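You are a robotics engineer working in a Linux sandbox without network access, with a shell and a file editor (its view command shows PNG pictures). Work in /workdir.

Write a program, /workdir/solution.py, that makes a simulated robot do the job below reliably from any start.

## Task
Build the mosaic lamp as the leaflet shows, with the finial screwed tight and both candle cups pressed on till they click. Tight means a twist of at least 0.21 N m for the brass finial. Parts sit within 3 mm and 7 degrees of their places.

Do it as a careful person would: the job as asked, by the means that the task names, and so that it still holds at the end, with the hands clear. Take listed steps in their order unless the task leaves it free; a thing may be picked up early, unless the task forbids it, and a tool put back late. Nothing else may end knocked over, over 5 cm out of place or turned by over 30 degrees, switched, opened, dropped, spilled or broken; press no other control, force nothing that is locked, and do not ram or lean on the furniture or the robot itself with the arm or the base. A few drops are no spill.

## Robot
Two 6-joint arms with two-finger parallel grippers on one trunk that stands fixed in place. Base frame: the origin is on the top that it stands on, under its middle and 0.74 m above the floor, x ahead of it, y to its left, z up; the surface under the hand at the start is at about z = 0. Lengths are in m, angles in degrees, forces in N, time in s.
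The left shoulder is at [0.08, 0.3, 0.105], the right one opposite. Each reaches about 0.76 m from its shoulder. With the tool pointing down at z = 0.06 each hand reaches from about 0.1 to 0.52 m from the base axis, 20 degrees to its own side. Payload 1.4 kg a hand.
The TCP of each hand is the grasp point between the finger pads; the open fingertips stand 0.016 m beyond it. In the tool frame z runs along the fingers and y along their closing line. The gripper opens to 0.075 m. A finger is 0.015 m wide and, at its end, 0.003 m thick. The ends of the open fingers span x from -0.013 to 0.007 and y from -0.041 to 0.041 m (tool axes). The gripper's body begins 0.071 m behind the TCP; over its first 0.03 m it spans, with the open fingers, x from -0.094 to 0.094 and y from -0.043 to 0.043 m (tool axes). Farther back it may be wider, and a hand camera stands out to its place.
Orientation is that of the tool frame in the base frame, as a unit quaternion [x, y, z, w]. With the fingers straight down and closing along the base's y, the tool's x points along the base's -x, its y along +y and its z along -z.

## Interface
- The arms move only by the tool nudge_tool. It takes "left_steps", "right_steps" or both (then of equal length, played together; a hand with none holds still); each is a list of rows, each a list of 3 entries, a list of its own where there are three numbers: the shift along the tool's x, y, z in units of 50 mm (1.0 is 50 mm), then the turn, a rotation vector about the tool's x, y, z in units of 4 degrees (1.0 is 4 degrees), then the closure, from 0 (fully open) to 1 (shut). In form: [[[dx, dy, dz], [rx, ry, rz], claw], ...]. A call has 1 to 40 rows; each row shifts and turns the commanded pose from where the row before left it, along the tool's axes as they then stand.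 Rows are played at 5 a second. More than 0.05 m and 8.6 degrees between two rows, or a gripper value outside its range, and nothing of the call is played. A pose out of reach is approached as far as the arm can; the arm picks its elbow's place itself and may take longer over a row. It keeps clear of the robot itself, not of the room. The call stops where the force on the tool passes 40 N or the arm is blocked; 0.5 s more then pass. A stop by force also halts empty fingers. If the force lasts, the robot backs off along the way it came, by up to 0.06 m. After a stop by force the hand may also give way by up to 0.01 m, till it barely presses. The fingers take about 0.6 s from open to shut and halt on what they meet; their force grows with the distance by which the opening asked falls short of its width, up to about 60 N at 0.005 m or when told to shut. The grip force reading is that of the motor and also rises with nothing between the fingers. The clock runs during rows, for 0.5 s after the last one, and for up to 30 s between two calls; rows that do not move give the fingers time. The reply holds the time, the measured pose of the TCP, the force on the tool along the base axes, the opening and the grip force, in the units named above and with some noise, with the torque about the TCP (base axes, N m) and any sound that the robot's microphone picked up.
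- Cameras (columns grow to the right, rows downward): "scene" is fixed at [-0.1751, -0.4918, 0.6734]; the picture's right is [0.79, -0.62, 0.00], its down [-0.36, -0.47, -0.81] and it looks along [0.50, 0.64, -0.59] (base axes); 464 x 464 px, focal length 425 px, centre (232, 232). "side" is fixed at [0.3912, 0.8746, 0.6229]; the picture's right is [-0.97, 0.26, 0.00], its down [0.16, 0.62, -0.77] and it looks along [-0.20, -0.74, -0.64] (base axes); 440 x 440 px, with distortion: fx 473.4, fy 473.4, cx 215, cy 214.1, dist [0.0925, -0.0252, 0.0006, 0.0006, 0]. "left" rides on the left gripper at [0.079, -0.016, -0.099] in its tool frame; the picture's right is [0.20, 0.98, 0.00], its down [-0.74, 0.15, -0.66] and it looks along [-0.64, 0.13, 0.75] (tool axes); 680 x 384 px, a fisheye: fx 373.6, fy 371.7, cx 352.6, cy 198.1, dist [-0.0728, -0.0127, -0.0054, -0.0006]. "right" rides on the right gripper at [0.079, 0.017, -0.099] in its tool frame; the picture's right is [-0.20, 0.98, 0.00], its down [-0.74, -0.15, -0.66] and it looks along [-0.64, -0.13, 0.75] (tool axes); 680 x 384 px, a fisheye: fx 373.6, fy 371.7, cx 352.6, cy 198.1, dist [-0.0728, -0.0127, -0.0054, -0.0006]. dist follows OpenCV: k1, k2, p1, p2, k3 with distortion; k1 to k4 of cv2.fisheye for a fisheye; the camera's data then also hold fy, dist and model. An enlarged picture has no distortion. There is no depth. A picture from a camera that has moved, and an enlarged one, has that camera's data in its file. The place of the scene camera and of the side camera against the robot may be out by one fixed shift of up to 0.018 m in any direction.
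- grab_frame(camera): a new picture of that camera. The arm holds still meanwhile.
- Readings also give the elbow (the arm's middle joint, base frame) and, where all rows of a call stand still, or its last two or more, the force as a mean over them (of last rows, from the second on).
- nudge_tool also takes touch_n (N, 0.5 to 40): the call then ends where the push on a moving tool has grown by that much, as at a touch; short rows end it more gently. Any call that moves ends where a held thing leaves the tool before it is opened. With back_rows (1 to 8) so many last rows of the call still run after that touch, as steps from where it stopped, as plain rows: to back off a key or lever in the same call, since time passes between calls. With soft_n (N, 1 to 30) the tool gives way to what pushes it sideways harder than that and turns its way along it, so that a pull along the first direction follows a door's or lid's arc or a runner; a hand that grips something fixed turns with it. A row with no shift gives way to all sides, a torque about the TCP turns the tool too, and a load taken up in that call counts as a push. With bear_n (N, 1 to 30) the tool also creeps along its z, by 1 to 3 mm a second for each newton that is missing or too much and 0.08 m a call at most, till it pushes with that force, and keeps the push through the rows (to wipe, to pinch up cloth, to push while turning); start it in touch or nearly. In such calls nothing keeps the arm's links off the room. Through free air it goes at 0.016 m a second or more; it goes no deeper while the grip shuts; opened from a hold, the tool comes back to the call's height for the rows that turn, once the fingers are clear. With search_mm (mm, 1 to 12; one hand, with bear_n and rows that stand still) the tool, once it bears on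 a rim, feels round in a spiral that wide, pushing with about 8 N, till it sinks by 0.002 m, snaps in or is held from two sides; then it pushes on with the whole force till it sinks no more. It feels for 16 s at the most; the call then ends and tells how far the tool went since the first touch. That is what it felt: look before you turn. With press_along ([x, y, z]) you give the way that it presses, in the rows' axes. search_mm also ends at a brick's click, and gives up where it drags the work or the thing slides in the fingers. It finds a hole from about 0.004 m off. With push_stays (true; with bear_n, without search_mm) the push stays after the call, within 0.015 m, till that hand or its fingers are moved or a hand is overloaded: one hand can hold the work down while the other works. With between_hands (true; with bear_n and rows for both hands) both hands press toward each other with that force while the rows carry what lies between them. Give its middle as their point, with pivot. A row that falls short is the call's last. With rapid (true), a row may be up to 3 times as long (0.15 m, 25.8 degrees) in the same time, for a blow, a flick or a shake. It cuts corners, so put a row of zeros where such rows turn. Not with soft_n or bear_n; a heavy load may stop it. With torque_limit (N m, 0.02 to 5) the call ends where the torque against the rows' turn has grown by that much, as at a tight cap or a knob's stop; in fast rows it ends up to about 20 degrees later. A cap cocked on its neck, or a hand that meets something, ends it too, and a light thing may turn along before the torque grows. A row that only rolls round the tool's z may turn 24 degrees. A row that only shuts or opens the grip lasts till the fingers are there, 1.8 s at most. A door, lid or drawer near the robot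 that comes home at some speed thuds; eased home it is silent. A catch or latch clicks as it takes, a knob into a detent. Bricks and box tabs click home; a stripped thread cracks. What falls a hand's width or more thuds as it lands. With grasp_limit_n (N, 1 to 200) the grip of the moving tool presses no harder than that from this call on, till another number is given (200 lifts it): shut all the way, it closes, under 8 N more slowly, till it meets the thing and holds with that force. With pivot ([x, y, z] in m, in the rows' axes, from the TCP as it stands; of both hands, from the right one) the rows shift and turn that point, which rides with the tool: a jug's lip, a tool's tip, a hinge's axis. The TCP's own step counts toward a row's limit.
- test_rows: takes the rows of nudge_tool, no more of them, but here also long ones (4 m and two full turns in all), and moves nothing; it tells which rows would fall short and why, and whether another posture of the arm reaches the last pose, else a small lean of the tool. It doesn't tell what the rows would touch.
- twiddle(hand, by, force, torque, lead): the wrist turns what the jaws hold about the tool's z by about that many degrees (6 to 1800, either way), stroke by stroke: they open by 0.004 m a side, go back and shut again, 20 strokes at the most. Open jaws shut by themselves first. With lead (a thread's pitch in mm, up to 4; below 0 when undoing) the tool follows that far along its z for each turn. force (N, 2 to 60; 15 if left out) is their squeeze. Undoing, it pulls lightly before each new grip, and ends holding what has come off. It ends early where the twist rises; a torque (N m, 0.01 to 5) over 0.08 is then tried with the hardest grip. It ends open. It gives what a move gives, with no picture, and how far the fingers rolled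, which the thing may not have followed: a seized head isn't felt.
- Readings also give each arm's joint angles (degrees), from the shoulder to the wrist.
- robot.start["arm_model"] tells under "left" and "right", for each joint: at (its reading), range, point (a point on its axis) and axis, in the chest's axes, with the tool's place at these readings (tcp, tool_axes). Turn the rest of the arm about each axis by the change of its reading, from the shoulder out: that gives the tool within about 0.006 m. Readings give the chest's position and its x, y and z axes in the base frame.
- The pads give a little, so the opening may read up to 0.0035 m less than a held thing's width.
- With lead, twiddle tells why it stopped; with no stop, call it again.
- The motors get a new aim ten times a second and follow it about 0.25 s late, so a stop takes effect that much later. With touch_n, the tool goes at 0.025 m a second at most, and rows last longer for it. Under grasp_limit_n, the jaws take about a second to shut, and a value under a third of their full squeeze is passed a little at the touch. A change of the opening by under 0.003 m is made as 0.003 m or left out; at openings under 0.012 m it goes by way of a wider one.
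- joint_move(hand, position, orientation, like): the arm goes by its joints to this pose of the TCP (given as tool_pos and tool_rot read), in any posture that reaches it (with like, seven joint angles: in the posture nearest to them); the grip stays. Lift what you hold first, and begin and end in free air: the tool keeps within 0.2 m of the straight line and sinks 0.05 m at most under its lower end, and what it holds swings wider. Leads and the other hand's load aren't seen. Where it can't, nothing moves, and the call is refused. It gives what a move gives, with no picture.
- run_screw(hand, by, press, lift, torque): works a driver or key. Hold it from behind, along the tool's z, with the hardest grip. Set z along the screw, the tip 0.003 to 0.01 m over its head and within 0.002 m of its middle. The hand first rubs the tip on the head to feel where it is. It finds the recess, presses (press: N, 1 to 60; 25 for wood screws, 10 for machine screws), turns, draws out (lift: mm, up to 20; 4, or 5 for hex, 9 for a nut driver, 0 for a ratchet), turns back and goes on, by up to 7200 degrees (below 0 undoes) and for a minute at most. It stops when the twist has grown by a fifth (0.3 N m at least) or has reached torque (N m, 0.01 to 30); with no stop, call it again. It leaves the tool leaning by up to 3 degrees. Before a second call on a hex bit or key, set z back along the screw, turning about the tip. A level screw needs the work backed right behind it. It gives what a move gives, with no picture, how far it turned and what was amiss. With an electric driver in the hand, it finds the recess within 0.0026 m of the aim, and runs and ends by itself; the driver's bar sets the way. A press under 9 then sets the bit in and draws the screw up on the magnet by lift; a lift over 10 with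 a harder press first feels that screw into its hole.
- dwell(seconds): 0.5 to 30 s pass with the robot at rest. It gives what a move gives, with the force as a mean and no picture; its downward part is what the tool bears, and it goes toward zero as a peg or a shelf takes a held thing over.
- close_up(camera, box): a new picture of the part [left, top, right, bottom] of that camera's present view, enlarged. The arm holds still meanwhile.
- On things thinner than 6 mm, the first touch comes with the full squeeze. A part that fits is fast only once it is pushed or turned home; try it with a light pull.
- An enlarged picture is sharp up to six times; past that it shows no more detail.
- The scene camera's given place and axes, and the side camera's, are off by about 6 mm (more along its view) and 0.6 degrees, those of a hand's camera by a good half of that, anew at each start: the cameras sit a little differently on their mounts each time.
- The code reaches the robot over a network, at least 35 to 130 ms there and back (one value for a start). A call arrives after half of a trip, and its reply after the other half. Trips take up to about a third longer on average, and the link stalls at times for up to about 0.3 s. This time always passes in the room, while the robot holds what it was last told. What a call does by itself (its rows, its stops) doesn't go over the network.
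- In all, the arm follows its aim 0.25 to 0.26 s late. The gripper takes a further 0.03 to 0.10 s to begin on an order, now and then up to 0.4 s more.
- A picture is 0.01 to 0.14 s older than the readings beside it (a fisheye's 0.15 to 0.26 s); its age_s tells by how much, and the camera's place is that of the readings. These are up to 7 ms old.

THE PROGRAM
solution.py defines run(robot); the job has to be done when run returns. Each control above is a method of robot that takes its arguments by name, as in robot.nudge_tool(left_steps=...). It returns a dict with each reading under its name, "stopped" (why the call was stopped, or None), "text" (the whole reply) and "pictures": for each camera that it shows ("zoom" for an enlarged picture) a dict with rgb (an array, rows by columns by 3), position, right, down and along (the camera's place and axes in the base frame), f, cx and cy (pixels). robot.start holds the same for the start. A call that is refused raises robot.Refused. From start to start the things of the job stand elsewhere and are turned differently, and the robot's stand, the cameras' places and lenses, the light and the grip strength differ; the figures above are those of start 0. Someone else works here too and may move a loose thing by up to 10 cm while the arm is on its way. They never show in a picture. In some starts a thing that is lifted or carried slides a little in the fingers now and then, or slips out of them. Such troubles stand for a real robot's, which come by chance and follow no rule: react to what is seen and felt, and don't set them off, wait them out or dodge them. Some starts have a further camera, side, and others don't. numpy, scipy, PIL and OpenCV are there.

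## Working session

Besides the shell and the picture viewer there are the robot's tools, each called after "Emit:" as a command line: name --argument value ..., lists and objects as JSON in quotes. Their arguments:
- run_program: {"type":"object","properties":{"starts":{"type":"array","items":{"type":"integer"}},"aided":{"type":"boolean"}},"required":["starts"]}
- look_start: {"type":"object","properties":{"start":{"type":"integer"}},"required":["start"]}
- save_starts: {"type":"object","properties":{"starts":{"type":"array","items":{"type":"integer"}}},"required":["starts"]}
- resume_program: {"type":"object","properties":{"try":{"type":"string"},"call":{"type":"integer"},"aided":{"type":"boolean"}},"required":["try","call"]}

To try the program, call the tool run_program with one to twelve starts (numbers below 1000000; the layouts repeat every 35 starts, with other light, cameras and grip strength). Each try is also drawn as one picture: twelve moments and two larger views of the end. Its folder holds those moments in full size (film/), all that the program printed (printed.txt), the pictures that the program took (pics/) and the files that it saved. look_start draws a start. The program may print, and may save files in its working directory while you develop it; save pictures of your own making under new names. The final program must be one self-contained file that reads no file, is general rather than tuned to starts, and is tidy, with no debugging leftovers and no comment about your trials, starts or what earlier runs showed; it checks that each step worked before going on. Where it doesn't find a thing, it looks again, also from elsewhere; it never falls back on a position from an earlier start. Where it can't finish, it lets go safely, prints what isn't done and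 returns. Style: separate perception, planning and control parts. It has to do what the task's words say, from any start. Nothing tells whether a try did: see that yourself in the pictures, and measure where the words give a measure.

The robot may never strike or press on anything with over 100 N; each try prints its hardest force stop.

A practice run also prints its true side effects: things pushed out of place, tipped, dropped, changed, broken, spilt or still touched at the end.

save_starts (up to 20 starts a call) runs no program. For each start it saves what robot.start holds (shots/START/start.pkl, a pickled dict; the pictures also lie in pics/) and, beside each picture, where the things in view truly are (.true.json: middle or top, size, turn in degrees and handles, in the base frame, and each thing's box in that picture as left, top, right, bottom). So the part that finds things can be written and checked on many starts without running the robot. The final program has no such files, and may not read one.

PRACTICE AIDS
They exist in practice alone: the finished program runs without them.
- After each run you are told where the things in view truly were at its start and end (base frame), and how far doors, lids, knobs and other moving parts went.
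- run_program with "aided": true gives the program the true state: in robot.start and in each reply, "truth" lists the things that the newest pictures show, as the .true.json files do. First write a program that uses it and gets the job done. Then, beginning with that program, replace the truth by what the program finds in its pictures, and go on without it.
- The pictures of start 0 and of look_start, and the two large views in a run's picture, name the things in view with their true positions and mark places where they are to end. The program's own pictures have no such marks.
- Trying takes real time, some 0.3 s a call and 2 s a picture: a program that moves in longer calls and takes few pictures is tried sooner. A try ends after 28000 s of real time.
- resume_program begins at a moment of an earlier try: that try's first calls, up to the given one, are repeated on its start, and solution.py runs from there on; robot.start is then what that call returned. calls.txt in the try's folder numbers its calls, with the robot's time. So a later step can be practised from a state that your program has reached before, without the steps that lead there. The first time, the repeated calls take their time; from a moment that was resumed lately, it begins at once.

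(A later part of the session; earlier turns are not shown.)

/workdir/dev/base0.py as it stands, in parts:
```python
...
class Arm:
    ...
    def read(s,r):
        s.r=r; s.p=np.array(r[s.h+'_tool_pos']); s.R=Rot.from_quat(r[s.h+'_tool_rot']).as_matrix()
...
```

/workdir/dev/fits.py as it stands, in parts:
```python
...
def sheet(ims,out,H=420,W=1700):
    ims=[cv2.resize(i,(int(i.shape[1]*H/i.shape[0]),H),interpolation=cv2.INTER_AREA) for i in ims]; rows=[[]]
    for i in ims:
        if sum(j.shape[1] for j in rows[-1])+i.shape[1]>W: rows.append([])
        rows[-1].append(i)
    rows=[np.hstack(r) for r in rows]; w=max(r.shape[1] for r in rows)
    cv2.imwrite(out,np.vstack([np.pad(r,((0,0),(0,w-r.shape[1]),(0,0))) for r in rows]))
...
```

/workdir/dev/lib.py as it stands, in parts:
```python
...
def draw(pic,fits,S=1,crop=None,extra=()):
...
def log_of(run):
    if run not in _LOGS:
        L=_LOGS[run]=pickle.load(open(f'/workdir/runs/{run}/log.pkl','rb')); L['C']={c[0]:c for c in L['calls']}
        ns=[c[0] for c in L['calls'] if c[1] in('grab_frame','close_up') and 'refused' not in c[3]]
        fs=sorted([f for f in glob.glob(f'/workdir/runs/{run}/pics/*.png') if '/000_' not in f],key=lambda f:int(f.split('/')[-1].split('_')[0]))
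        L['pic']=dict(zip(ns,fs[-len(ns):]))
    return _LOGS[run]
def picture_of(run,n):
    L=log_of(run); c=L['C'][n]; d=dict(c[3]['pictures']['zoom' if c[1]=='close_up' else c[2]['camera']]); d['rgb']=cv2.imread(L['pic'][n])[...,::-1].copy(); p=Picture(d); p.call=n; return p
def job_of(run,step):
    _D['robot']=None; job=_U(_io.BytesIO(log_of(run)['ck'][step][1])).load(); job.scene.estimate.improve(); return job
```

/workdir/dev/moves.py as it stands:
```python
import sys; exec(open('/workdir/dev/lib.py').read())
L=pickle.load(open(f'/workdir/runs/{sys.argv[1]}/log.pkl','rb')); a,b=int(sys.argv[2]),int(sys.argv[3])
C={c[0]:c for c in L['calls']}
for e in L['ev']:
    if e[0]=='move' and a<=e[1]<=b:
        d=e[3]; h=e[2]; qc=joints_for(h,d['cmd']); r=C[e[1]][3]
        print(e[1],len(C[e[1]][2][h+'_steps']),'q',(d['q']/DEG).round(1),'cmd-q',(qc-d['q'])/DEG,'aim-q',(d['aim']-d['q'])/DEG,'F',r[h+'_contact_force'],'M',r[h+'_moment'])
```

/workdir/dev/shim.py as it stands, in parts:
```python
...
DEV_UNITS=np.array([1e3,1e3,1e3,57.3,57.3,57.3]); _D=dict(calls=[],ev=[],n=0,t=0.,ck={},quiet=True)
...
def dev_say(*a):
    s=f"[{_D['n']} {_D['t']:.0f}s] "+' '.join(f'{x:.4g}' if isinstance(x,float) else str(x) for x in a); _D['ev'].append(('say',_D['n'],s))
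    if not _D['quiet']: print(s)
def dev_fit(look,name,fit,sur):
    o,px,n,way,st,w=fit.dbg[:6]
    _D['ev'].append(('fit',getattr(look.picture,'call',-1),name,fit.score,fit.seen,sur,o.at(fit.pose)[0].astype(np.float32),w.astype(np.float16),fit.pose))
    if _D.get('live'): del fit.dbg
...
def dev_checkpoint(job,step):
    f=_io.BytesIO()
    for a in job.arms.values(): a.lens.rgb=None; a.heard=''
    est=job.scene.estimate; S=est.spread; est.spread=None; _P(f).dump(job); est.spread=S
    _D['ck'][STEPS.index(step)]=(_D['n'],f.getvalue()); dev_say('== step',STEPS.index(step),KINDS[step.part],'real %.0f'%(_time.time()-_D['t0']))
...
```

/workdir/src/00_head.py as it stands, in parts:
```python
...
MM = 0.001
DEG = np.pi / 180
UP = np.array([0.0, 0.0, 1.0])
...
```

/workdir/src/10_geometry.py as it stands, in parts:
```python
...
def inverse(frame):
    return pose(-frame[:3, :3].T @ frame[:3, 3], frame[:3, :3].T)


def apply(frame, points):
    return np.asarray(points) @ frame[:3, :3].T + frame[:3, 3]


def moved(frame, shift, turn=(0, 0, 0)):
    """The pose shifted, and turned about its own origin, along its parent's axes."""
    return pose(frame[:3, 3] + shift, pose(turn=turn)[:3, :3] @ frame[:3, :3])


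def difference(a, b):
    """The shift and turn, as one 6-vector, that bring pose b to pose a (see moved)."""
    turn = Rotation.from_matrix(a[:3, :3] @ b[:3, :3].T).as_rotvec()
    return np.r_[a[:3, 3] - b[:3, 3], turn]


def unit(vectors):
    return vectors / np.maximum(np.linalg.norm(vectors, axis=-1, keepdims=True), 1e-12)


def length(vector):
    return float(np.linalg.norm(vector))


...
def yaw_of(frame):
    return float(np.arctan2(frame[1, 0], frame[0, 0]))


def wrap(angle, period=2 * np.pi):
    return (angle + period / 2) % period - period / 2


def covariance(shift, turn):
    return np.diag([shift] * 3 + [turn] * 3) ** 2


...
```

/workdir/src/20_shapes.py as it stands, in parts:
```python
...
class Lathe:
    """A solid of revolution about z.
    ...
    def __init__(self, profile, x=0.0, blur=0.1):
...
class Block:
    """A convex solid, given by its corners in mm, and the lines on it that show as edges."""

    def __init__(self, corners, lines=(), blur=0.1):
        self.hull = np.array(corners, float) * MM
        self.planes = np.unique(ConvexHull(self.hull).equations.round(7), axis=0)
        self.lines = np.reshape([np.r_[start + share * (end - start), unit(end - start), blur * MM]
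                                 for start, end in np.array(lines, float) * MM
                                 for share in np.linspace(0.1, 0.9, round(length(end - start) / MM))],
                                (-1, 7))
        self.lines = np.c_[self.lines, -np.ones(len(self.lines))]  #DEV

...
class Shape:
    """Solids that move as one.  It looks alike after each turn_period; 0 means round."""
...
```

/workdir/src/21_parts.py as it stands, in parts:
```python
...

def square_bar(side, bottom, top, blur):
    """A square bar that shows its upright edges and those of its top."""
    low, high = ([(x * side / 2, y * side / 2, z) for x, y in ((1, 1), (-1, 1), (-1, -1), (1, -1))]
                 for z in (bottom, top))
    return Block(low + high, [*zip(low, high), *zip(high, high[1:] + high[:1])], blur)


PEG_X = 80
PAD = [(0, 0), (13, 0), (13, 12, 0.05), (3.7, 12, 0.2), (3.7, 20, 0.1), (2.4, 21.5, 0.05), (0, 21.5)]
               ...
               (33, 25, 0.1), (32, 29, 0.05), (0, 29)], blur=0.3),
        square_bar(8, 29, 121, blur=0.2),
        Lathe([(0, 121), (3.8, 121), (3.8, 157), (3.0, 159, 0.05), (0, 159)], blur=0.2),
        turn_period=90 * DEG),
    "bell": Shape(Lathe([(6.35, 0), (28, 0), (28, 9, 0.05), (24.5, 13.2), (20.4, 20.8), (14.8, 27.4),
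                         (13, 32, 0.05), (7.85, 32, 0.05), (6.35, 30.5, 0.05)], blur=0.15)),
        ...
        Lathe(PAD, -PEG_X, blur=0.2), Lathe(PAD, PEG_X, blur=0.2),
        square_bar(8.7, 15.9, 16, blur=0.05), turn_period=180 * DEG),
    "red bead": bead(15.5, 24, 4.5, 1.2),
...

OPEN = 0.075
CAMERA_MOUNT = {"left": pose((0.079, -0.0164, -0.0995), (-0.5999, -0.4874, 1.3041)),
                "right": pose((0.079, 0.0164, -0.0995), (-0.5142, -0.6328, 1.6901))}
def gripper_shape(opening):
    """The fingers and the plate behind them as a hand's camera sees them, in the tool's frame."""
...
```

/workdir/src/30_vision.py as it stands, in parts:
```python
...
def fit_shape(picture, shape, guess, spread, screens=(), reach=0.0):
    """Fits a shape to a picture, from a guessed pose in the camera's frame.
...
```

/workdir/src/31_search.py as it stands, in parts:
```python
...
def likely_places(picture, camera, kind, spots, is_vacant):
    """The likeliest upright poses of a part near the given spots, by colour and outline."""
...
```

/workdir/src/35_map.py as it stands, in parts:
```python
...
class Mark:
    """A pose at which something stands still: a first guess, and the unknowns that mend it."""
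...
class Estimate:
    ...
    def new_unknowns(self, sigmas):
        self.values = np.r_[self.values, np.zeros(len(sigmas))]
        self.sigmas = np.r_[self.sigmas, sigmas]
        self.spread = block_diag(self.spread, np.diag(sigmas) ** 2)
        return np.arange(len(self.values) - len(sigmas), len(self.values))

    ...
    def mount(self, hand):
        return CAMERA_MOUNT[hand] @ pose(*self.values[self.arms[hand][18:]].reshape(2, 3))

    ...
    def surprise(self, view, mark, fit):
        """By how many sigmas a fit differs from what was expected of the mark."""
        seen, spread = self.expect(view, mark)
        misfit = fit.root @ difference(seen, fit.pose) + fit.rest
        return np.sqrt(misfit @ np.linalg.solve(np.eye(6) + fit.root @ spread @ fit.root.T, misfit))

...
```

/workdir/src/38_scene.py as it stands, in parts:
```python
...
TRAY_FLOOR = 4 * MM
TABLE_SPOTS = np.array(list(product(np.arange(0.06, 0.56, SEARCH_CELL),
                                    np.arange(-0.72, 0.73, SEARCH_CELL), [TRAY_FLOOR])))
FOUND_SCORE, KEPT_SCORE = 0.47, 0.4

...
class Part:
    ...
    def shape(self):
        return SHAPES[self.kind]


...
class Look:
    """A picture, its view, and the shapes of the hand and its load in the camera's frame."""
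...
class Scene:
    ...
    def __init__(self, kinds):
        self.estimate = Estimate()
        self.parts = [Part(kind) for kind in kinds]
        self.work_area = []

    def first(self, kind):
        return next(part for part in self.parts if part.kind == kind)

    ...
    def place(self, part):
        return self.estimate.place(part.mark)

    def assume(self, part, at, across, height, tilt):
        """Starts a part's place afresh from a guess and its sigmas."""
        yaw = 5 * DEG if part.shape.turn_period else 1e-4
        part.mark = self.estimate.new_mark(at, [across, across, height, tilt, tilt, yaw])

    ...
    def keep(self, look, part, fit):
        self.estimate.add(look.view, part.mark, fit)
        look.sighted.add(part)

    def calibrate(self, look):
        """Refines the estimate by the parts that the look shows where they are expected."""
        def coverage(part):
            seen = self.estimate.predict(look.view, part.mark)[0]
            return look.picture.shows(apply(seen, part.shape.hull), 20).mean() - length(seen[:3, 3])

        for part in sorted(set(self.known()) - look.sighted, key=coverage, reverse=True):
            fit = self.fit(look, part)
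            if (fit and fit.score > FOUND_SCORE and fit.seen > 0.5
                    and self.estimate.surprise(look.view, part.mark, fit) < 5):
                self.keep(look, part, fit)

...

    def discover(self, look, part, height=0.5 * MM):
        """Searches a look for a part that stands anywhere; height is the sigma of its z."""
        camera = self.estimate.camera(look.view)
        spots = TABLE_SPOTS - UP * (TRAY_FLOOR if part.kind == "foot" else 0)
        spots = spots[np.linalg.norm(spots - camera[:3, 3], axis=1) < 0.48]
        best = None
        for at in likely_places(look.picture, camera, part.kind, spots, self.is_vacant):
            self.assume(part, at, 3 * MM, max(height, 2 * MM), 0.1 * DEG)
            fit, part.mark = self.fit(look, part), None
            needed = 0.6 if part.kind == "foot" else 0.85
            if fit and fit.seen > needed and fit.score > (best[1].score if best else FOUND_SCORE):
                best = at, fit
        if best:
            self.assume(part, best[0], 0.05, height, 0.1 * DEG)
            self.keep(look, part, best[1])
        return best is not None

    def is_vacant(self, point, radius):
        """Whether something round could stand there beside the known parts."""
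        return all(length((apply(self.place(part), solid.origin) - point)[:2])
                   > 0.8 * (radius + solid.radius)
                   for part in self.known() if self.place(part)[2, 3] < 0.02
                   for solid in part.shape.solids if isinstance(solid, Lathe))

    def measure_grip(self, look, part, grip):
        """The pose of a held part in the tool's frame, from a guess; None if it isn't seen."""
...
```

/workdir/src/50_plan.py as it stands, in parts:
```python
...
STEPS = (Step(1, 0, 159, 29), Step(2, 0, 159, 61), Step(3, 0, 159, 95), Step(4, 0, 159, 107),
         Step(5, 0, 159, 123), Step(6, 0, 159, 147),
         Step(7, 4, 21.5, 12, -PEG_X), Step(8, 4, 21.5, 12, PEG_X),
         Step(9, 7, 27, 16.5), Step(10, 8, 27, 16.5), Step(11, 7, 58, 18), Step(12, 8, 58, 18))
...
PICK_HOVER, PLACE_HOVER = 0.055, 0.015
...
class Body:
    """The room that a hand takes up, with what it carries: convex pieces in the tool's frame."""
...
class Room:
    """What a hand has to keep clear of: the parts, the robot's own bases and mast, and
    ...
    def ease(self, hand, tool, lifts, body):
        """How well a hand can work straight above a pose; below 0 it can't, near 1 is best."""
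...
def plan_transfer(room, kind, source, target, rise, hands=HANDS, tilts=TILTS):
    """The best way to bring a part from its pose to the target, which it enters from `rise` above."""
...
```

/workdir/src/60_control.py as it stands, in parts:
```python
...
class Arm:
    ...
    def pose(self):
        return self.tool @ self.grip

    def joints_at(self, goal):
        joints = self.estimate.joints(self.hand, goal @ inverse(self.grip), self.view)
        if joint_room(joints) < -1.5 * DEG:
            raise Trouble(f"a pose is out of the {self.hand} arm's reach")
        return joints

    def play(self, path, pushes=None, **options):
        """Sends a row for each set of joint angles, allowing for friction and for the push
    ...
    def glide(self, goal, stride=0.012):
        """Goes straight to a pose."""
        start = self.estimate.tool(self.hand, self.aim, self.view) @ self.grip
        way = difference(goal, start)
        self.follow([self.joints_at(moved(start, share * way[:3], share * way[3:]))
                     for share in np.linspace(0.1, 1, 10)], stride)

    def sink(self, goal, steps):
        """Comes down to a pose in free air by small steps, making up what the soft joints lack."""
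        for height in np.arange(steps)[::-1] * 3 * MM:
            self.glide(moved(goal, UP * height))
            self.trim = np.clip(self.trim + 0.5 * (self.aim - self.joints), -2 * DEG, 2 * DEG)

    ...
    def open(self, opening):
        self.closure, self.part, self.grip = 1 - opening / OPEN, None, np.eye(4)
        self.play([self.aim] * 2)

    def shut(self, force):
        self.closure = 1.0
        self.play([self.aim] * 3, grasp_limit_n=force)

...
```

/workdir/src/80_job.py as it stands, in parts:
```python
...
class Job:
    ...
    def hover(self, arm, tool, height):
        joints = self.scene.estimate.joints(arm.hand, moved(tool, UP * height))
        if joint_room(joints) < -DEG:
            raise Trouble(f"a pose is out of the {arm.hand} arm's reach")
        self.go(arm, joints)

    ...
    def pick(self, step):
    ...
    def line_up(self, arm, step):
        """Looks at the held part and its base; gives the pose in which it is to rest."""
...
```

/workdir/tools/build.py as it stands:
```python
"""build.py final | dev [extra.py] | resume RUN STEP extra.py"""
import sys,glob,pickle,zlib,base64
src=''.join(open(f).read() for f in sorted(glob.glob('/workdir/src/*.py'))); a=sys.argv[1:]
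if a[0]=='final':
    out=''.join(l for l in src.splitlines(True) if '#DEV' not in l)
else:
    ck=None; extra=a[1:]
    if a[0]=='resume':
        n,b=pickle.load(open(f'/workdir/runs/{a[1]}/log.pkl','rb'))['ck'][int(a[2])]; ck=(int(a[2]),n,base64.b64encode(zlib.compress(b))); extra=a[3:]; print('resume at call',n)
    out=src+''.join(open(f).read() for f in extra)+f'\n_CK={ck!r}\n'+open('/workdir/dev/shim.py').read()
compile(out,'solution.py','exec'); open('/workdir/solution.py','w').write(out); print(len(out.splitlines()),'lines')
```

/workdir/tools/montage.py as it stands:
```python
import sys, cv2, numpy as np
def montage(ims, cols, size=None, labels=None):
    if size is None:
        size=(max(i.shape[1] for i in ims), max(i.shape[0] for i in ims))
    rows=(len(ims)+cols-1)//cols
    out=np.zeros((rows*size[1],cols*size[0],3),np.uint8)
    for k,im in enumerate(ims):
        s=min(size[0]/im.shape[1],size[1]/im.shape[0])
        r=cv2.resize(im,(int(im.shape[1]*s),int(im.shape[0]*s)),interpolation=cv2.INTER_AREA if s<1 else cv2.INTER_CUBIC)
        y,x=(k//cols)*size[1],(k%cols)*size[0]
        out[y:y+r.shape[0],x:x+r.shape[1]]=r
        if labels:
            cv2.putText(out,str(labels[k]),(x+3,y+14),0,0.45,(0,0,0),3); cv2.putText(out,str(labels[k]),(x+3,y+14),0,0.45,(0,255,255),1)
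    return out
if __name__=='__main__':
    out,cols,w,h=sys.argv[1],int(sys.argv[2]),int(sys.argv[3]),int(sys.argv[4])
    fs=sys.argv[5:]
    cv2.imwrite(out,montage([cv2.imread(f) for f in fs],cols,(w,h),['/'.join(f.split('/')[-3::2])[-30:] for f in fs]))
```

```bash
cd /workdir && for s in 1 3; do echo "--- $s"; sed -n '/== step 3/,/== step 4/p' runs/008_start$s/say.txt | grep -v '^ ' | cut -c1-150 | tail -n +5; done; grep -c felt runs/008_start*/say.txt; grep -h placed runs/008_start*/say.txt | cut -d' ' -f4- | tr '\n' ' '; grep -h "grip \[" runs/008_start*/say.txt | cut -d' ' -f4- | tr '\n' ' '; grep -h TEXT runs/008_start*/say.txt | head
```

```text
--- 1
[155 279s] above [-1.1  0.2  0.5  0.1  0.   0.1]
[156 281s] lower 46.47 [ 0.4  1.3 47.2  0.1 -0.1  0.1] [ 0.9 -0.7 -0.4]
[157 282s] lower 33.23 [ 0.6  0.3 33.2  0.1 -0.1 -0. ] [ 0.8 -0.3 -0.6]
[158 284s] lower 19.23 [ 0.3  1.2 18.8  0.2  0.   0.1] [ 1.1 -0.5 -0.6]
[159 286s] lower 4.76 [ 0.5  1.7  5.   0.1 -0.2  0. ] [ 0.6 -0.1 -0.5]
[160 287s] lower -2.5 [ 0.3  1.2 -0.2  0.1 -0.2 -0. ] [ 0.2 -0.3  0.7]
[165 292s] placed True [ 0.5  0.8 -0.4 -0.   0.1  0.2]
[165 292s] == step 4 red bead real 541
--- 3
[154 294s] above [-1.1 -1.2 -0.2 -0.1 -0.  -0.1]
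[155 296s] lower 45.77 [-1.2 -0.4 46.   0.   0.   0. ] [3.  1.6 0.1]
[156 298s] lower 31.99 [-0.8 -0.9 30.3 -0.3  0.4 -0.1] [ 0.1 -0.1 -0.3]
[157 300s] lower 16.26 [-0.6 -1.  15.  -0.1  0.1 -0.1] [ 1.   1.9 -0.8]
[158 301s] lower 0.9868 [-1.3 -1.   0.5 -0.1  0.2 -0.1] [ 1.  -0.2 -0.3]
[163 307s] placed True [-0.8 -0.7 -0.1  0.2 -0.2 -0.1]
[163 307s] == step 4 red bead real 593
runs/008_start1/say.txt:0
runs/008_start3/say.txt:0
runs/008_start4/say.txt:4
runs/008_start5/say.txt:4
runs/008_start7/say.txt:0
runs/008_start9/say.txt:2
True [-0.  -0.  -0.6  0.3  0.3  0. ] True [ 0.7 -0.2  0.2 -0.5  0.  -0. ] True [ 0.3  0.4 -0.2  0.1  0.1  0. ] True [ 0.5  0.8 -0.4 -0.   0.1  0.2] True [-0.1 -0.   0.3  0.1  0.1  0. ] True [ 0.2 -0.3  0.3 -0.4 -0.5 -0. ] True [-0.6  0.1 -0.4  0.4 -0.2  0. ] True [-0.8 -0.7 -0.1  0.2 -0.2 -0.1] True [-0.4  0.   0.6  0.   0.1 -0. ] True [-0.  -0.   0.2  0.2  0.2 -0. ] True [-0.2 -0.3  1.6 -0.1  0.4  0. ] True [-0.7 -0.1 -0.4  0.3 -0.  -0. ] True [-0.   0.   0.1  0.1  0.3 -0. ] True [-0.1 -0.   2.4 -0.1 -0.   0. ] True [-0.8  0.  -0.2  0.2 -0.1 -0. ] True [0.  0.1 0.2 0.6 0.3 0. ] True [-0.3  0.8 -0.5 -0.   0.1 -0. ] True [-0.   0.   0.3  0.1  0.2  0. ] True [ 0.6  0.3  0.4  0.7 -0.3  0. ] True [-0.3 -0.1 -0.1  0.3 -0.1  0. ] True [-1.9 -0.3 -0.1 -0.2  0.2 -1.7] True [-0.6  0.2  0.2 -0.1  0.2 -0. ] [ 0.6 -0.1 -1.2  0.2  0.2  0.1] opening 0.0554 [-0.7  0.2 -1.5 -0.5  0.2 -0. ] opening 0.0405 [ 0.3  0.  -0.4 -0.4 -0.3  0.1] opening 0.0326 [ 1.1 -0.1 -0.7 -0.1 -0.3  0.4] opening 0.0279 [2.8 0.2 1.3 0.2 0.3 0.1] opening 0.0515 [ 2.3  0.2 -1.  -0.   0.7 -1.7] opening 0.0394 [ 1.  -0.  -0.5 -0.1 -0.3  0. ] opening 0.0324 [ 1.6 -0.   1.6  0.2  0.1  0.2] opening 0.0281 [0.1 0.  0.  0.1 0.2 0. ] opening 0.0293 [-0.1  0.1 -1.2  0.3 -0.2  0.1] opening 0.0544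 [ 0.5  0.4 -0.9 -0.5  0.1 -0.1] opening 0.04 [-0.9 -0.1 -1.2 -0.2 -0.2  0.1] opening 0.032 [-0.2 -0.1  0.3  1.  -0.1  0.1] opening 0.0275 [ 0.7  0.  -1.2  0.4  0.1  0.1] opening 0.0515 [ 0.   0.1 -0.4 -0.3  0.  -0.2] opening 0.04 [ 1.7 -0.  -0.4  0.1 -0.2 -0. ] opening 0.031 [-0.4  0.  -0.4  0.   0.1 -0.2] opening 0.0281 [-0.4  0.2 -0.  -0.1  0.4  0. ] opening 0.0292 [ 0.7 -0.3 -0.   0.5 -0.1  0. ] opening 0.0545 [ 2.8 -0.2 -2.7 -0.1 -0.1  0. ] opening 0.0406 [ 0.5 -0.1  0.1 -0.4 -0.4  0.1] opening 0.0331 [-0.2 -0.  -1.3  0.2  0.  -0.2] opening 0.0281 [ 0.1  0.1 -0.9 -0.3 -0.2  0.1] opening 0.0293 
```

```bash
cd /workdir && cat > dev/x_screw.py <<'E'

def truth_of(name):
    for c in _D['calls'][::-1]:
        for t in c[3].get('truth',[]) or []:
            if name in str(t.get('name','')): return {k:v for k,v in t.items() if k not in ('box','name','size')}
def dev_resume(job,k):
    step=STEPS[5]; scene=job.scene
    part=scene.parts[step.part]
    job.plan=lambda step: plan_transfer(Room(scene),part.kind,scene.place(part),job.target(step),12*MM,tilts=(15*DEG,))
    arm,plan=job.pick(step); rise=12*MM
    job.hover(arm,plan.place,rise+PLACE_HOVER)
    target=job.line_up(arm,step)
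    above=moved(target,UP*(rise+3*MM))
    room=Room(scene); body=Body(0.038)
    eas={a:room.ease(arm.hand,moved(target,0,UP*a*DEG)@inverse(arm.grip),(0,rise+3*MM),body) for a in range(-240,241,5)}
    hi=0
    while eas.get(hi+5,-1)>0.1: hi+=5
    lo=0
    while eas.get(lo-5,-1)>0.1: lo-=5
    dev_say(arm.hand,'range',lo,hi)
    def at(a,h): return moved(target,UP*h,UP*a*DEG)
    def turn(a,b,h0,h1,step=7,push=0,**k):
        n=int(np.ceil(abs(b-a)/step)); return arm.play([arm.joints_at(at(x,h)) for x,h in zip(np.linspace(a,b,n+1)[1:],np.linspace(h0,h1,n+1)[1:])],np.tile([0,0,-push,0,0,0],(n,1)),**k)
    arm.glide(at(0,rise+5*MM))
    if hi: turn(0,hi,rise+5*MM,rise+5*MM)
    arm.sink(at(hi,rise+2*MM),2)
    def st(s,a): dev_say(s,difference(arm.pose,at(a,0))*DEV_UNITS,arm.force,arm.moment*100,arm.opening)
    st('above',hi)
    for h in (9,6,3):
        arm.glide(at(hi,h*MM)); st(f'down {h}',hi)
        if arm.pose[2,3]-target[2,3]>h*MM+3*MM: break
    grip=arm.grip; h=arm.pose[2,3]-target[2,3]
    look=arm.look(apply(arm.pose,part.shape.hull)); g=scene.measure_grip(look,part,grip); dev_say('grip',difference(g,grip)*DEV_UNITS,truth_of('finial'))
    for n in range(26):
        ok=turn(hi,lo,h,h-0.5*MM,push=2,torque_limit=0.12); st(f'turned {ok}',lo)
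        if not ok: break
        arm.closure=1-0.038/OPEN; arm.play([arm.aim]*2)
        turn(lo,hi,h,h,8)
        arm.part=None; arm.grip=np.eye(4); scene.assume(part,at(0,h-0.5*MM),MM,2*MM,DEG)
        look=arm.look(np.vstack([apply(at(0,h),part.shape.hull),apply(at(0,-0.03),part.shape.hull)])); scene.calibrate(look); arm.grip=grip
        h=scene.place(part)[2,3]-target[2,3]; dev_say('h',h/MM,part in look.sighted,truth_of('finial'))
        arm.play([arm.joints_at(at(hi,h))]); arm.shut(8)
    arm.look(apply(at(0,h),part.shape.hull)); dev_say(truth_of('finial'),truth_of('foot'),truth_of('bracket'))
    job.plan=None; del job.plan; job.x=(arm,target,lo,hi,h); dev_checkpoint(job,STEPS[6])
E
python3 - <<'E'
exec(open('/workdir/dev/lib.py').read())
L=log_of('008_start3'); print(L['calls'][-1][3]['truth'] if 'truth' in L['calls'][-1][3] else L['calls'][-1][3].keys())
E
python3 tools/build.py resume 008_start3 5 dev/x_screw.py
```

```text
[{'name': 'brass bell', 'centre': [0.284, -0.071, 0.046], 'size': [0.056, 0.056, 0.032], 'yaw': 87.0, 'tilt': 0, 'foot_top_z': [0.03, 0.062]}, {'name': 'blue eye bead', 'centre': [0.285, -0.07, 0.079], 'size': [0.041, 0.041, 0.034], 'yaw': 114.0, 'tilt': 0, 'foot_top_z': [0.062, 0.096]}, {'name': 'brass collar', 'centre': [0.286, -0.07, 0.102], 'size': [0.034, 0.034, 0.012], 'yaw': -67.0, 'tilt': 0, 'foot_top_z': [0.096, 0.108]}, {'name': 'two-armed bracket', 'centre': [0.285, -0.07, 0.12], 'size': [0.186, 0.028, 0.024], 'yaw': -87.0, 'tilt': 0, 'foot_top_z': [0.108, 0.132]}, {'name': 'red bead', 'centre': [0.284, -0.07, 0.136], 'size': [0.031, 0.031, 0.024], 'yaw': 53.0, 'tilt': 0, 'foot_top_z': [0.124, 0.148]}, {'name': 'votive candle', 'centre': [0.272, -0.281, 0.02], 'size': [0.036, 0.036, 0.032], 'yaw': 46.0, 'tilt': 0, 'foot_top_z':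 [0.004, 0.036]}, {'name': 'mosaic shade', 'centre': [0.34, -0.28, 0.039], 'size': [0.058, 0.055, 0.07], 'yaw': -90.0, 'tilt': 0, 'foot_top_z': [0.004, 0.074]}, {'name': 'votive candle', 'centre': [0.239, -0.393, 0.02], 'size': [0.036, 0.036, 0.032], 'yaw': -175.0, 'tilt': 0, 'foot_top_z': [0.004, 0.036]}, {'name': 'mosaic shade', 'centre': [0.34, -0.39, 0.039], 'size': [0.058, 0.055, 0.07], 'yaw': -90.0, 'tilt': 0, 'foot_top_z': [0.004, 0.074]}, {'name': 'brass finial', 'centre': [0.185, 0.11, 0.024], 'size': [0.028, 0.028, 0.039], 'yaw': 90.0, 'tilt': 0, 'foot_top_z': [0.004, 0.043]}, {'name': 'candle cup', 'centre': [0.178, -0.28, 0.018], 'size': [0.058, 0.056, 0.027], 'yaw': 90.0, 'tilt': 0, 'foot_top_z': [0.004, 0.031]}, {'name': 'candle cup', 'centre': [0.178, -0.39, 0.018], 'size': [0.058, 0.056, 0.027], 'yaw': 90.0, 'tilt': 0, 'foot_top_z': [0.004, 0.031]}, {'name': 'lamp foot', 'centre': [0.285, -0.07, 0.08], 'size': [0.124, 0.124, 0.159], 'yaw': -90.0, 'tilt': 0, 'foot_top_z': [0.0, 0.159]}, {'name': 'green shade tray', 'centre': [0.26, -0.335, 0.007], 'size': [0.26, 0.25, 0.014], 'yaw': -90.0, 'tilt': 0, 'foot_top_z': [0.0, 0.014]}, {'name': 'lamp leaflet', 'centre': [0.526, -0.119, 0.133], 'size': [0.42, 0.193, 0.265], 'yaw': -91.0, 'tilt': 0, 'foot_top_z': [0.0, 0.265]}, {'name': 'orange napkin', 'centre': [0.319, -0.567, 0.018], 'corners': [[0.183, -0.553, 0.001], [0.399, -0.625, 0.015], [0.425, -0.591, 0.026], [0.245, -0.479, 0.007]], 'top_z': 0.051, 'own_corners': [[0.327, -0.548, 0.001], [0.421, -0.593, 0.001], [0.231, -0.557, 0.04], [0.183, -0.553, 0.001]], 'lies_open': 0.22}]
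resume at call 189
1541 lines
```

Emit:
resume_program --try "008_start3" --call 189 --aided true

```text
start 3: the program ran to its end; ended at 378 s after 11 calls; force stops 0; side effects: none; picture: runs/009_start3/film.png
truly, at the start (base frame, m): brass bell middle [0.335, 0.27, 0.02], turned -90.0 degrees; blue eye bead middle [0.185, 0.19, 0.021], turned -90.0 degrees; brass collar middle [0.335, 0.11, 0.01], turned -90.0 degrees; two-armed bracket middle [0.26, 0.195, 0.016], turned -90.0 degrees; red bead middle [0.185, 0.275, 0.016], turned -90.0 degrees; votive candle middle [0.272, -0.281, 0.02], turned 46.0 degrees; mosaic shade middle [0.34, -0.28, 0.039], turned -90.0 degrees; votive candle middle [0.239, -0.393, 0.02], turned -175.0 degrees; mosaic shade middle [0.34, -0.39, 0.039], turned -90.0 degrees; brass finial middle [0.185, 0.11, 0.024], turned 90.0 degrees; candle cup middle [0.178, -0.28, 0.018], turned 90.0 degrees; candle cup middle [0.178, -0.39, 0.018], turned 90.0 degrees; yellow t-shirt middle [0.335, 0.434, 0.035], its own corners (two of the hem, then the upper outer ends) [[0.356, 0.344, 0.014], [0.369, 0.429, 0.002], [0.407, 0.504, 0.001], [0.245, 0.395, 0.004]], the middle of its top edge [0.294, 0.52, 0.004], 22% lying open; green shade tray middle [0.26, -0.335, 0.007], turned -90.0 degrees; green stem tray middle [0.26, 0.195, 0.007], turned -90.0 degrees; lamp leaflet middle [0.526, -0.119, 0.133], turned -91.0 degrees
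truly, at the end (base frame, m): brass bell middle [0.284, -0.071, 0.046], turned 87.0 degrees; blue eye bead middle [0.285, -0.07, 0.079], turned 114.0 degrees; brass collar middle [0.286, -0.07, 0.102], turned -67.0 degrees; two-armed bracket middle [0.285, -0.07, 0.12], turned -87.0 degrees; red bead middle [0.284, -0.07, 0.136], turned 53.0 degrees; votive candle middle [0.272, -0.281, 0.02], turned 46.0 degrees; mosaic shade middle [0.34, -0.28, 0.039], turned -90.0 degrees; votive candle middle [0.239, -0.393, 0.02], turned -175.0 degrees; mosaic shade middle [0.34, -0.39, 0.039], turned -90.0 degrees; brass finial middle [0.179, 0.112, 0.024], turned 92.0 degrees; candle cup middle [0.178, -0.28, 0.018], turned 90.0 degrees; candle cup middle [0.178, -0.39, 0.018], turned 90.0 degrees; green stem tray middle [0.26, 0.195, 0.007], turned -90.0 degrees; lamp foot middle [0.285, -0.07, 0.08], turned -90.0 degrees; yellow t-shirt middle [0.335, 0.434, 0.035], its own corners (two of the hem, then the upper outer ends) [[0.356, 0.344, 0.014], [0.369, 0.429, 0.002], [0.407, 0.504, 0.001], [0.245, 0.395, 0.004]], the middle of its top edge [0.294, 0.52, 0.004], 22% lying open; lamp leaflet middle [0.526, -0.119, 0.133], turned -91.0 degrees
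^^^^^^
                 for share in np.linspace(0.1, 1, 10)], stride)
                 ^^^^^^^^^^^^^^^^^^^^^^^^^^^^^^^^^^^^^^^^^^^^^^
  File "solution.py", line 1198, in follow
    raise Trouble(f"the {self.hand} arm was stopped on its way")
<run_path>.Trouble: the right arm was stopped on its way
 | real 24 s
```

```bash
cd /workdir && head -5 runs/009_start3/say.txt | cut -c1-400; python3 dev/moves.py 009_start3 190 200; python3 - <<'E'
exec(open('/workdir/dev/lib.py').read())
L=log_of('009_start3'); print(L['calls'][-1][3]['text'][:1500])
E
```

```text
[199 375s] shut 0.0265 [-0.6 -1.1 -1.5 -0.2 -0.   0.1]
[200 378s] TEXT stopped in row 7 (right hand): the held thing left the tool; the commanded pose is now the measured one
[200 378s] EXC     arm,plan=job.pick(step); rise=12*MM
             ~~~~~~~~^^^^^^
  File "solution.py", line 1358, in pick
190 16 q [ 25.1 -25.3  10.   -4.9   0.2  -0. ] cmd-q [ 0.11 -0.08  0.37 -0.44  0.06 -0.2 ] aim-q [-0.08  0.33  0.05 -0.08 -0.19  0.  ] F [1.1, -0.5, 1.8] M [0.0, 0.01, 0.01]
191 27 q [ 75.3  28.9 -14.  -34.4  -1.2 -11.7] cmd-q [ 0.01 -0.97  1.01 -0.85 -0.11  0.03] aim-q [-0.06 -0.64  0.77 -0.55  0.09  0.22] F [0.3, 1.8, 0.2] M [0.0, 0.02, 0.02]
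192 1 q [ 75.3  28.9 -13.7 -34.6  -1.2 -11.7] cmd-q [-0.01 -0.95  0.72 -0.65 -0.1   0.06] aim-q [-0.09 -0.62  0.49 -0.35  0.1   0.25] F [0.7, 1.9, 0.2] M [0.0, 0.01, -0.02]
193 1 q [ 75.3  28.9 -13.7 -34.6  -1.2 -11.7] cmd-q [-0.01 -0.95  0.72 -0.65 -0.1   0.06] aim-q [-0.09 -0.62  0.49 -0.35  0.1   0.25] F [0.9, 0.1, 0.0] M [-0.04, -0.01, -0.04]
195 2 q [ 75.4  28.6 -13.5 -34.8  -1.4 -11.8] cmd-q [-0.15 -0.64  0.55 -0.42  0.07  0.15] aim-q [-0.23 -0.31  0.31 -0.12  0.27  0.34] F [1.0, 1.0, -0.9] M [-0.01, 0.02, 0.01]
196 6 q [ 75.6  29.5  -4.3 -45.   -1.3 -11.9] cmd-q [-0.09  0.14  0.32 -0.49 -0.01  0.13] aim-q [-0.17  0.07  0.08 -0.19  0.19  0.32] F [-0.9, -3.9, -1.3] M [0.01, 0.01, 0.02]
197 3 q [ 75.5  29.8  -4.  -45.7  -1.3 -11.9] cmd-q [-0.11  0.06  0.51 -0.53  0.05  0.3 ] aim-q [-0.1  -0.05  0.24 -0.14  0.15  0.33] F [0.4, -0.8, -0.3] M [-0.02, 0.0, 0.02]
198 4 q [ 75.4  29.9  -3.2 -46.6  -1.1 -11.6] cmd-q [-0.06  0.1   0.43 -0.52 -0.07  0.16] aim-q [-0.    0.02  0.04 -0.06 -0.04  0.02] F [0.0, -0.1, 0.8] M [-0.01, 0.04, 0.01]
199 3 q [ 75.5  29.9  -2.7 -46.9  -1.2 -11.6] cmd-q [-0.13  0.14 -0.04 -0.22  0.07  0.14] aim-q [-0.08  0.05 -0.43  0.24  0.09  0.  ] F [0.7, 0.5, 0.5] M [-0.01, 0.04, -0.03]
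200 7 q [ 75.2  28.4 -13.  -35.3  -1.1 -11.4] cmd-q [ 0.12 -0.64  0.37 -0.12 -0.11  0.13] aim-q [ 0.19 -0.33  0.37  0.1  -0.08 -0.1 ] F [0.1, 0.7, 0.0] M [0.0, 0.03, 0.01]
time: 377.7
left_tool_pos: [0.213, 0.3726, 0.2255]
left_tool_rot: [-0.215, 0.961, 0.041, 0.171]
left_contact_force: [0.3, -0.1, -0.4]
left_moment: [0.03, 0.01, 0.01]
left_opening: 0.0749
left_finger_force: 0.1
left_joint angles: [-25.2, -25.3, 0.0, 100.1, 85.1, 90.3, 0.0]
left_elbow: [-0.0239, 0.2603, 0.3443]
right_tool_pos: [0.1665, 0.1256, 0.0889]
right_tool_rot: [-0.519, 0.837, 0.111, 0.132]
right_contact_force: [0.1, 0.7, 0.0]
right_moment: [0.0, 0.03, 0.01]
right_opening: 0.0
right_finger_force: 0.2
right_joint angles: [75.2, 28.4, 0.0, 77.0, 54.7, 91.1, 11.4]
right_elbow: [0.097, -0.1589, 0.3372]
right joints allow a turn about the tool's z of: [110.0, -130.0]
chest position: [-0.0, 0.0003, 0.105]
chest axes: [[1.0, 0.0, 0.0], [0.0, 1.0, 0.0], [0.0, 0.0, 1.0]]
stopped in row 7 (right hand): the held thing left the tool; the commanded pose is now the measured one
```

```bash
cd /workdir && python3 - <<'E'
p='src/21_parts.py'; s=open(p).read()
s=s.replace('''        square_bar(8, 29, 121, blur=0.2),
        Lathe([(0, 121), (3.8, 121), (3.8, 157), (3.0, 159, 0.05), (0, 159)], blur=0.2),
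        turn_period=90 * DEG),
''','''        Block(list(product((-4.5, 4.5), (-4.5, 4.5), (29, 121)))),
        Lathe([(0, 121), (3.8, 121), (3.8, 157), (3.0, 159, 0.05), (0, 159)], blur=0.2)),
''')
s=s.replace('''
OPEN = 0.075''','''SHOULDER = Shape(square_bar(8, -14, 0, blur=0.1),
                 Lathe([(0, 0), (3.8, 0), (3.8, 38), (0, 38)], blur=0.2), turn_period=90 * DEG)
SHOULDER_HEIGHT = 121 * MM      # where the foot's square stem ends and its thread begins

OPEN = 0.075''')
open(p,'w').write(s)

p='src/38_scene.py'; s=open(p).read()
s=s.replace("FOUND_SCORE, KEPT_SCORE = 0.47, 0.4","SURE_SCORE, GOOD_SCORE, FAINT_SCORE = 0.55, 0.42, 0.3")
s=s.replace("FOUND_SCORE and fit.seen","GOOD_SCORE and fit.seen").replace("KEPT_SCORE","GOOD_SCORE")
s=s.replace('''        self.work_area = []
''','''        self.work_area = []
        self.stem_yaw = 0.0
        self.trial = self.estimate.new_unknowns([3 * MM] * 3 + [0.1 * DEG, 0.1 * DEG, 5 * DEG])
''')
a=s.index('    def discover('); b=s.index('    def is_vacant')
s=s[:a]+'''    def candidates(self, look, kind):
        """Poses at which a look seems to show such a part standing, the likeliest first."""
        camera = self.estimate.camera(look.view)
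        spots = TABLE_SPOTS - UP * (TRAY_FLOOR if kind == "foot" else 0)
        spots = spots[np.linalg.norm(spots - camera[:3, 3], axis=1) < 0.48]
        fits = [self.fit(look, Part(kind, Mark(at, self.trial)))
                for at in likely_places(look.picture, camera, kind, spots, self.is_vacant)]
        needed = 0.6 if kind == "foot" else 0.8
        fits = [fit for fit in fits if fit and fit.seen > needed and fit.score > FAINT_SCORE]
        return [camera @ fit.pose for fit in sorted(fits, key=lambda fit: -fit.score)]

    def confirm(self, look, part, at, height):
        """Takes a candidate for the part if a close look bears it out; height is its z's sigma."""
        seen = inverse(self.estimate.camera(look.view)) @ at
        fit = fit_shape(look.picture, part.shape, seen, covariance(4 * MM, DEG),
                        self.screens(look, part, seen), 2 * MM)
        if fit: dev_fit(look, "new " + part.kind, fit, 0)  #DEV
        if not fit or fit.score < (GOOD_SCORE if part.kind == "foot" else SURE_SCORE):
            return False
        floor = 0 if part.kind == "foot" else TRAY_FLOOR
        self.assume(part, pose([*at[:2, 3], floor], UP * yaw_of(at)), 0.05, height, 0.1 * DEG)
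        if self.estimate.surprise(look.view, part.mark, fit) > 6:
            part.mark = None
            return False
        self.keep(look, part, fit)
        return True

    def measure_stem(self, look):
        """Finds how the square stem is turned; tells whether the look shows that clearly."""
        foot, camera = self.first("foot"), self.estimate.camera(look.view)
        upright, shoulder = camera[2, :3], apply(self.place(foot), UP * SHOULDER_HEIGHT)
        spread = covariance(2 * MM, 0.3 * DEG)
        spread[3:, 3:] += np.outer(upright, upright) * (10 * DEG) ** 2
        screens = self.screens(look, foot, inverse(camera) @ self.place(foot))
        best = best_of(fit_shape(look.picture, SHOULDER, inverse(camera) @ pose(shoulder, UP * yaw),
                                 spread, screens, 2 * MM) for yaw in np.arange(0, 90, 7.5) * DEG)
        if best: dev_fit(look, "stem", best, wrap(yaw_of(camera @ best.pose), 90 * DEG) / DEG)  #DEV
        if not best or best.score < GOOD_SCORE:
            return False
        self.stem_yaw = wrap(yaw_of(camera @ best.pose), 90 * DEG)
        dev_say("stem", self.stem_yaw / DEG, best.score)  #DEV
        return True

'''+s[b:]
open(p,'w').write(s)

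p='src/30_vision.py'; s=open(p).read()
s=s.rstrip('\n')+'''


def best_of(fits):
    return max(filter(None, fits), key=lambda fit: fit.score, default=None)


'''
open(p,'w').write(s)
E
cat > /tmp/t.py <<'E'
exec(open('/workdir/dev/fits.py').read())
ims=[]
for r in ('008_start1','008_start3','008_start4','008_start5','008_start9'):
    job=job_of(r,3); n=log_of(r)['ck'][3][0]; sc=job.scene; h=log_of(r)['C'][n][2]['camera']; arm=job.arms[h]
    look=Look(picture_of(r,n),arm.view,[(gripper_shape(arm.opening),inverse(sc.estimate.mount(h)))])
    def best_of(fits):
        fits=list(fits); cam=sc.estimate.camera(look.view); print(' '.join(f'{wrap(yaw_of(cam@f.pose),90*DEG)/DEG:.1f}:{f.score:.2f}' for f in fits)); b=max(fits,key=lambda f:f.score); ims.append(draw(look.picture,[b],2,30)); return b
    sc.measure_stem(look); print(r,sc.stem_yaw/DEG)
sheet(ims,'/tmp/a.png',500)
E
python3 /tmp/t.py
```

```text
-1.3:0.71 -1.1:0.71 -1.0:0.71 20.7:0.53 30.4:0.49 36.5:0.48 -42.6:0.48 -36.9:0.49 -15.7:0.65 -13.4:0.66 -2.7:0.69 -1.5:0.71
008_start1 -1.2770740575288344
-1.8:0.61 -0.4:0.60 4.6:0.60 16.9:0.58 27.9:0.46 41.2:0.40 -36.1:0.48 -34.1:0.48 -30.9:0.49 -20.1:0.50 -3.2:0.64 -2.7:0.63
008_start3 -3.245085161685438
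-1.7:0.68 -1.3:0.67 1.4:0.65 21.3:0.59 22.1:0.59 23.0:0.59 -42.3:0.50 -28.9:0.53 -26.7:0.52 -17.7:0.58 -2.3:0.67 -2.0:0.67
008_start4 -1.652266909733937
-0.8:0.66 1.7:0.63 14.1:0.63 15.5:0.64 16.5:0.63 39.2:0.47 -37.9:0.50 -29.8:0.52 -23.2:0.56 -21.9:0.56 -1.7:0.65 -1.3:0.66
008_start5 -1.2727745529696586
1.7:0.68 3.7:0.67 4.4:0.67 13.1:0.58 20.2:0.54 33.1:0.49 -39.1:0.50 -26.0:0.57 -25.3:0.57 -24.2:0.57 0.3:0.68 0.6:0.68
008_start9 0.6496688148267572
```

View /tmp/a.png

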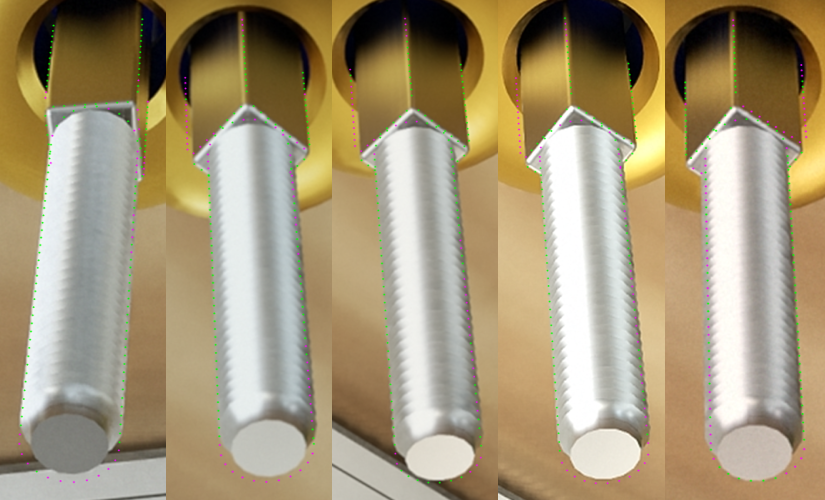

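```bash
cd /workdir && python3 - <<'E'
p='src/21_parts.py'; s=open(p).read()
a=s.index('def square_bar'); b=s.index('PEG_X = 80')
s=s[:a]+'''def square_bar(side, bottom, top, rounding=0.0):
    """A square bar that shows its upright edges and those of its top."""
    low, high, lid = ([(x * half, y * half, z) for x, y in ((1, 1), (-1, 1), (-1, -1), (1, -1))]
                      for half, z in ((side / 2 - rounding, bottom), (side / 2 - rounding, top),
                                      (side / 2, top)))
    return Block(low + high, [*zip(low, high), *zip(lid, lid[1:] + lid[:1])], spacing=0.4)


'''+s[b:]
s=s.replace("square_bar(8.7, 15.9, 16, blur=0.05)","square_bar(8.7, 15.9, 16)")
a=s.index('SHOULDER = Shape'); b=s.index('SHOULDER_HEIGHT')
s=s[:a]+'''SHOULDER = Shape(square_bar(7.95, -9, 0, rounding=0.14),
                 Block([(3.7 * np.cos(a), 3.7 * np.sin(a), z)
                        for a in np.arange(0, 360, 20) * DEG for z in (0.3, 38)]))
'''+s[b:]
s=s.replace("(3.8, 157), (3.0, 159, 0.05)","(3.8, 157), (2.8, 159, 0.05)")
open(p,'w').write(s)
p='src/20_shapes.py'; s=open(p).read()
a=s.index('    def __init__(self, corners, lines'); b=s.index('        self.lines = np.c_')
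s=s[:a]+'''    def __init__(self, corners, lines=(), spacing=1.0):
        self.hull = np.array(corners, float) * MM
        self.planes = np.unique(ConvexHull(self.hull).equations.round(7), axis=0)
        self.lines = np.reshape(
            [np.r_[(start + share * (end - start)) * MM, unit(end - start), 0.1 * MM]
             for start, end in np.array(lines, float)
             for share in np.linspace(0.1, 0.9, round(length(end - start) / spacing))], (-1, 7))
'''+s[b:]
open(p,'w').write(s)
E
python3 /tmp/t.py
```

```text
-2.2:0.72 -2.1:0.72 -1.9:0.72 1.9:0.66 27.0:0.31 36.0:0.30 -41.6:0.31 -16.9:0.58 -16.9:0.58 -16.6:0.59 -16.5:0.59 -2.4:0.71
008_start1 -1.866852874049472
-0.5:0.88 -0.4:0.88 -0.4:0.88 26.7:0.47 27.4:0.48 27.8:0.48 -39.8:0.36 -32.3:0.49 -31.9:0.48 -16.7:0.39 -0.7:0.87 -0.6:0.88
008_start3 -0.44128359090962593
0.4:0.88 0.5:0.88 0.7:0.88 7.6:0.68 31.6:0.49 42.7:0.50 42.9:0.50 -33.5:0.44 -28.9:0.48 -28.6:0.49 0.2:0.88 0.3:0.88
008_start4 0.4457743494494751
0.6:0.91 0.7:0.91 0.8:0.91 25.3:0.50 25.8:0.50 26.1:0.49 -34.6:0.53 -34.4:0.52 -34.0:0.53 -13.4:0.55 0.4:0.91 0.5:0.91
008_start5 0.6105191648523071
0.0:0.90 0.1:0.90 0.2:0.90 22.4:0.50 29.8:0.50 43.4:0.43 -38.5:0.55 -38.2:0.54 -37.9:0.53 -17.0:0.50 -0.2:0.90 -0.1:0.90
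008_start9 -0.19781597625963054
```

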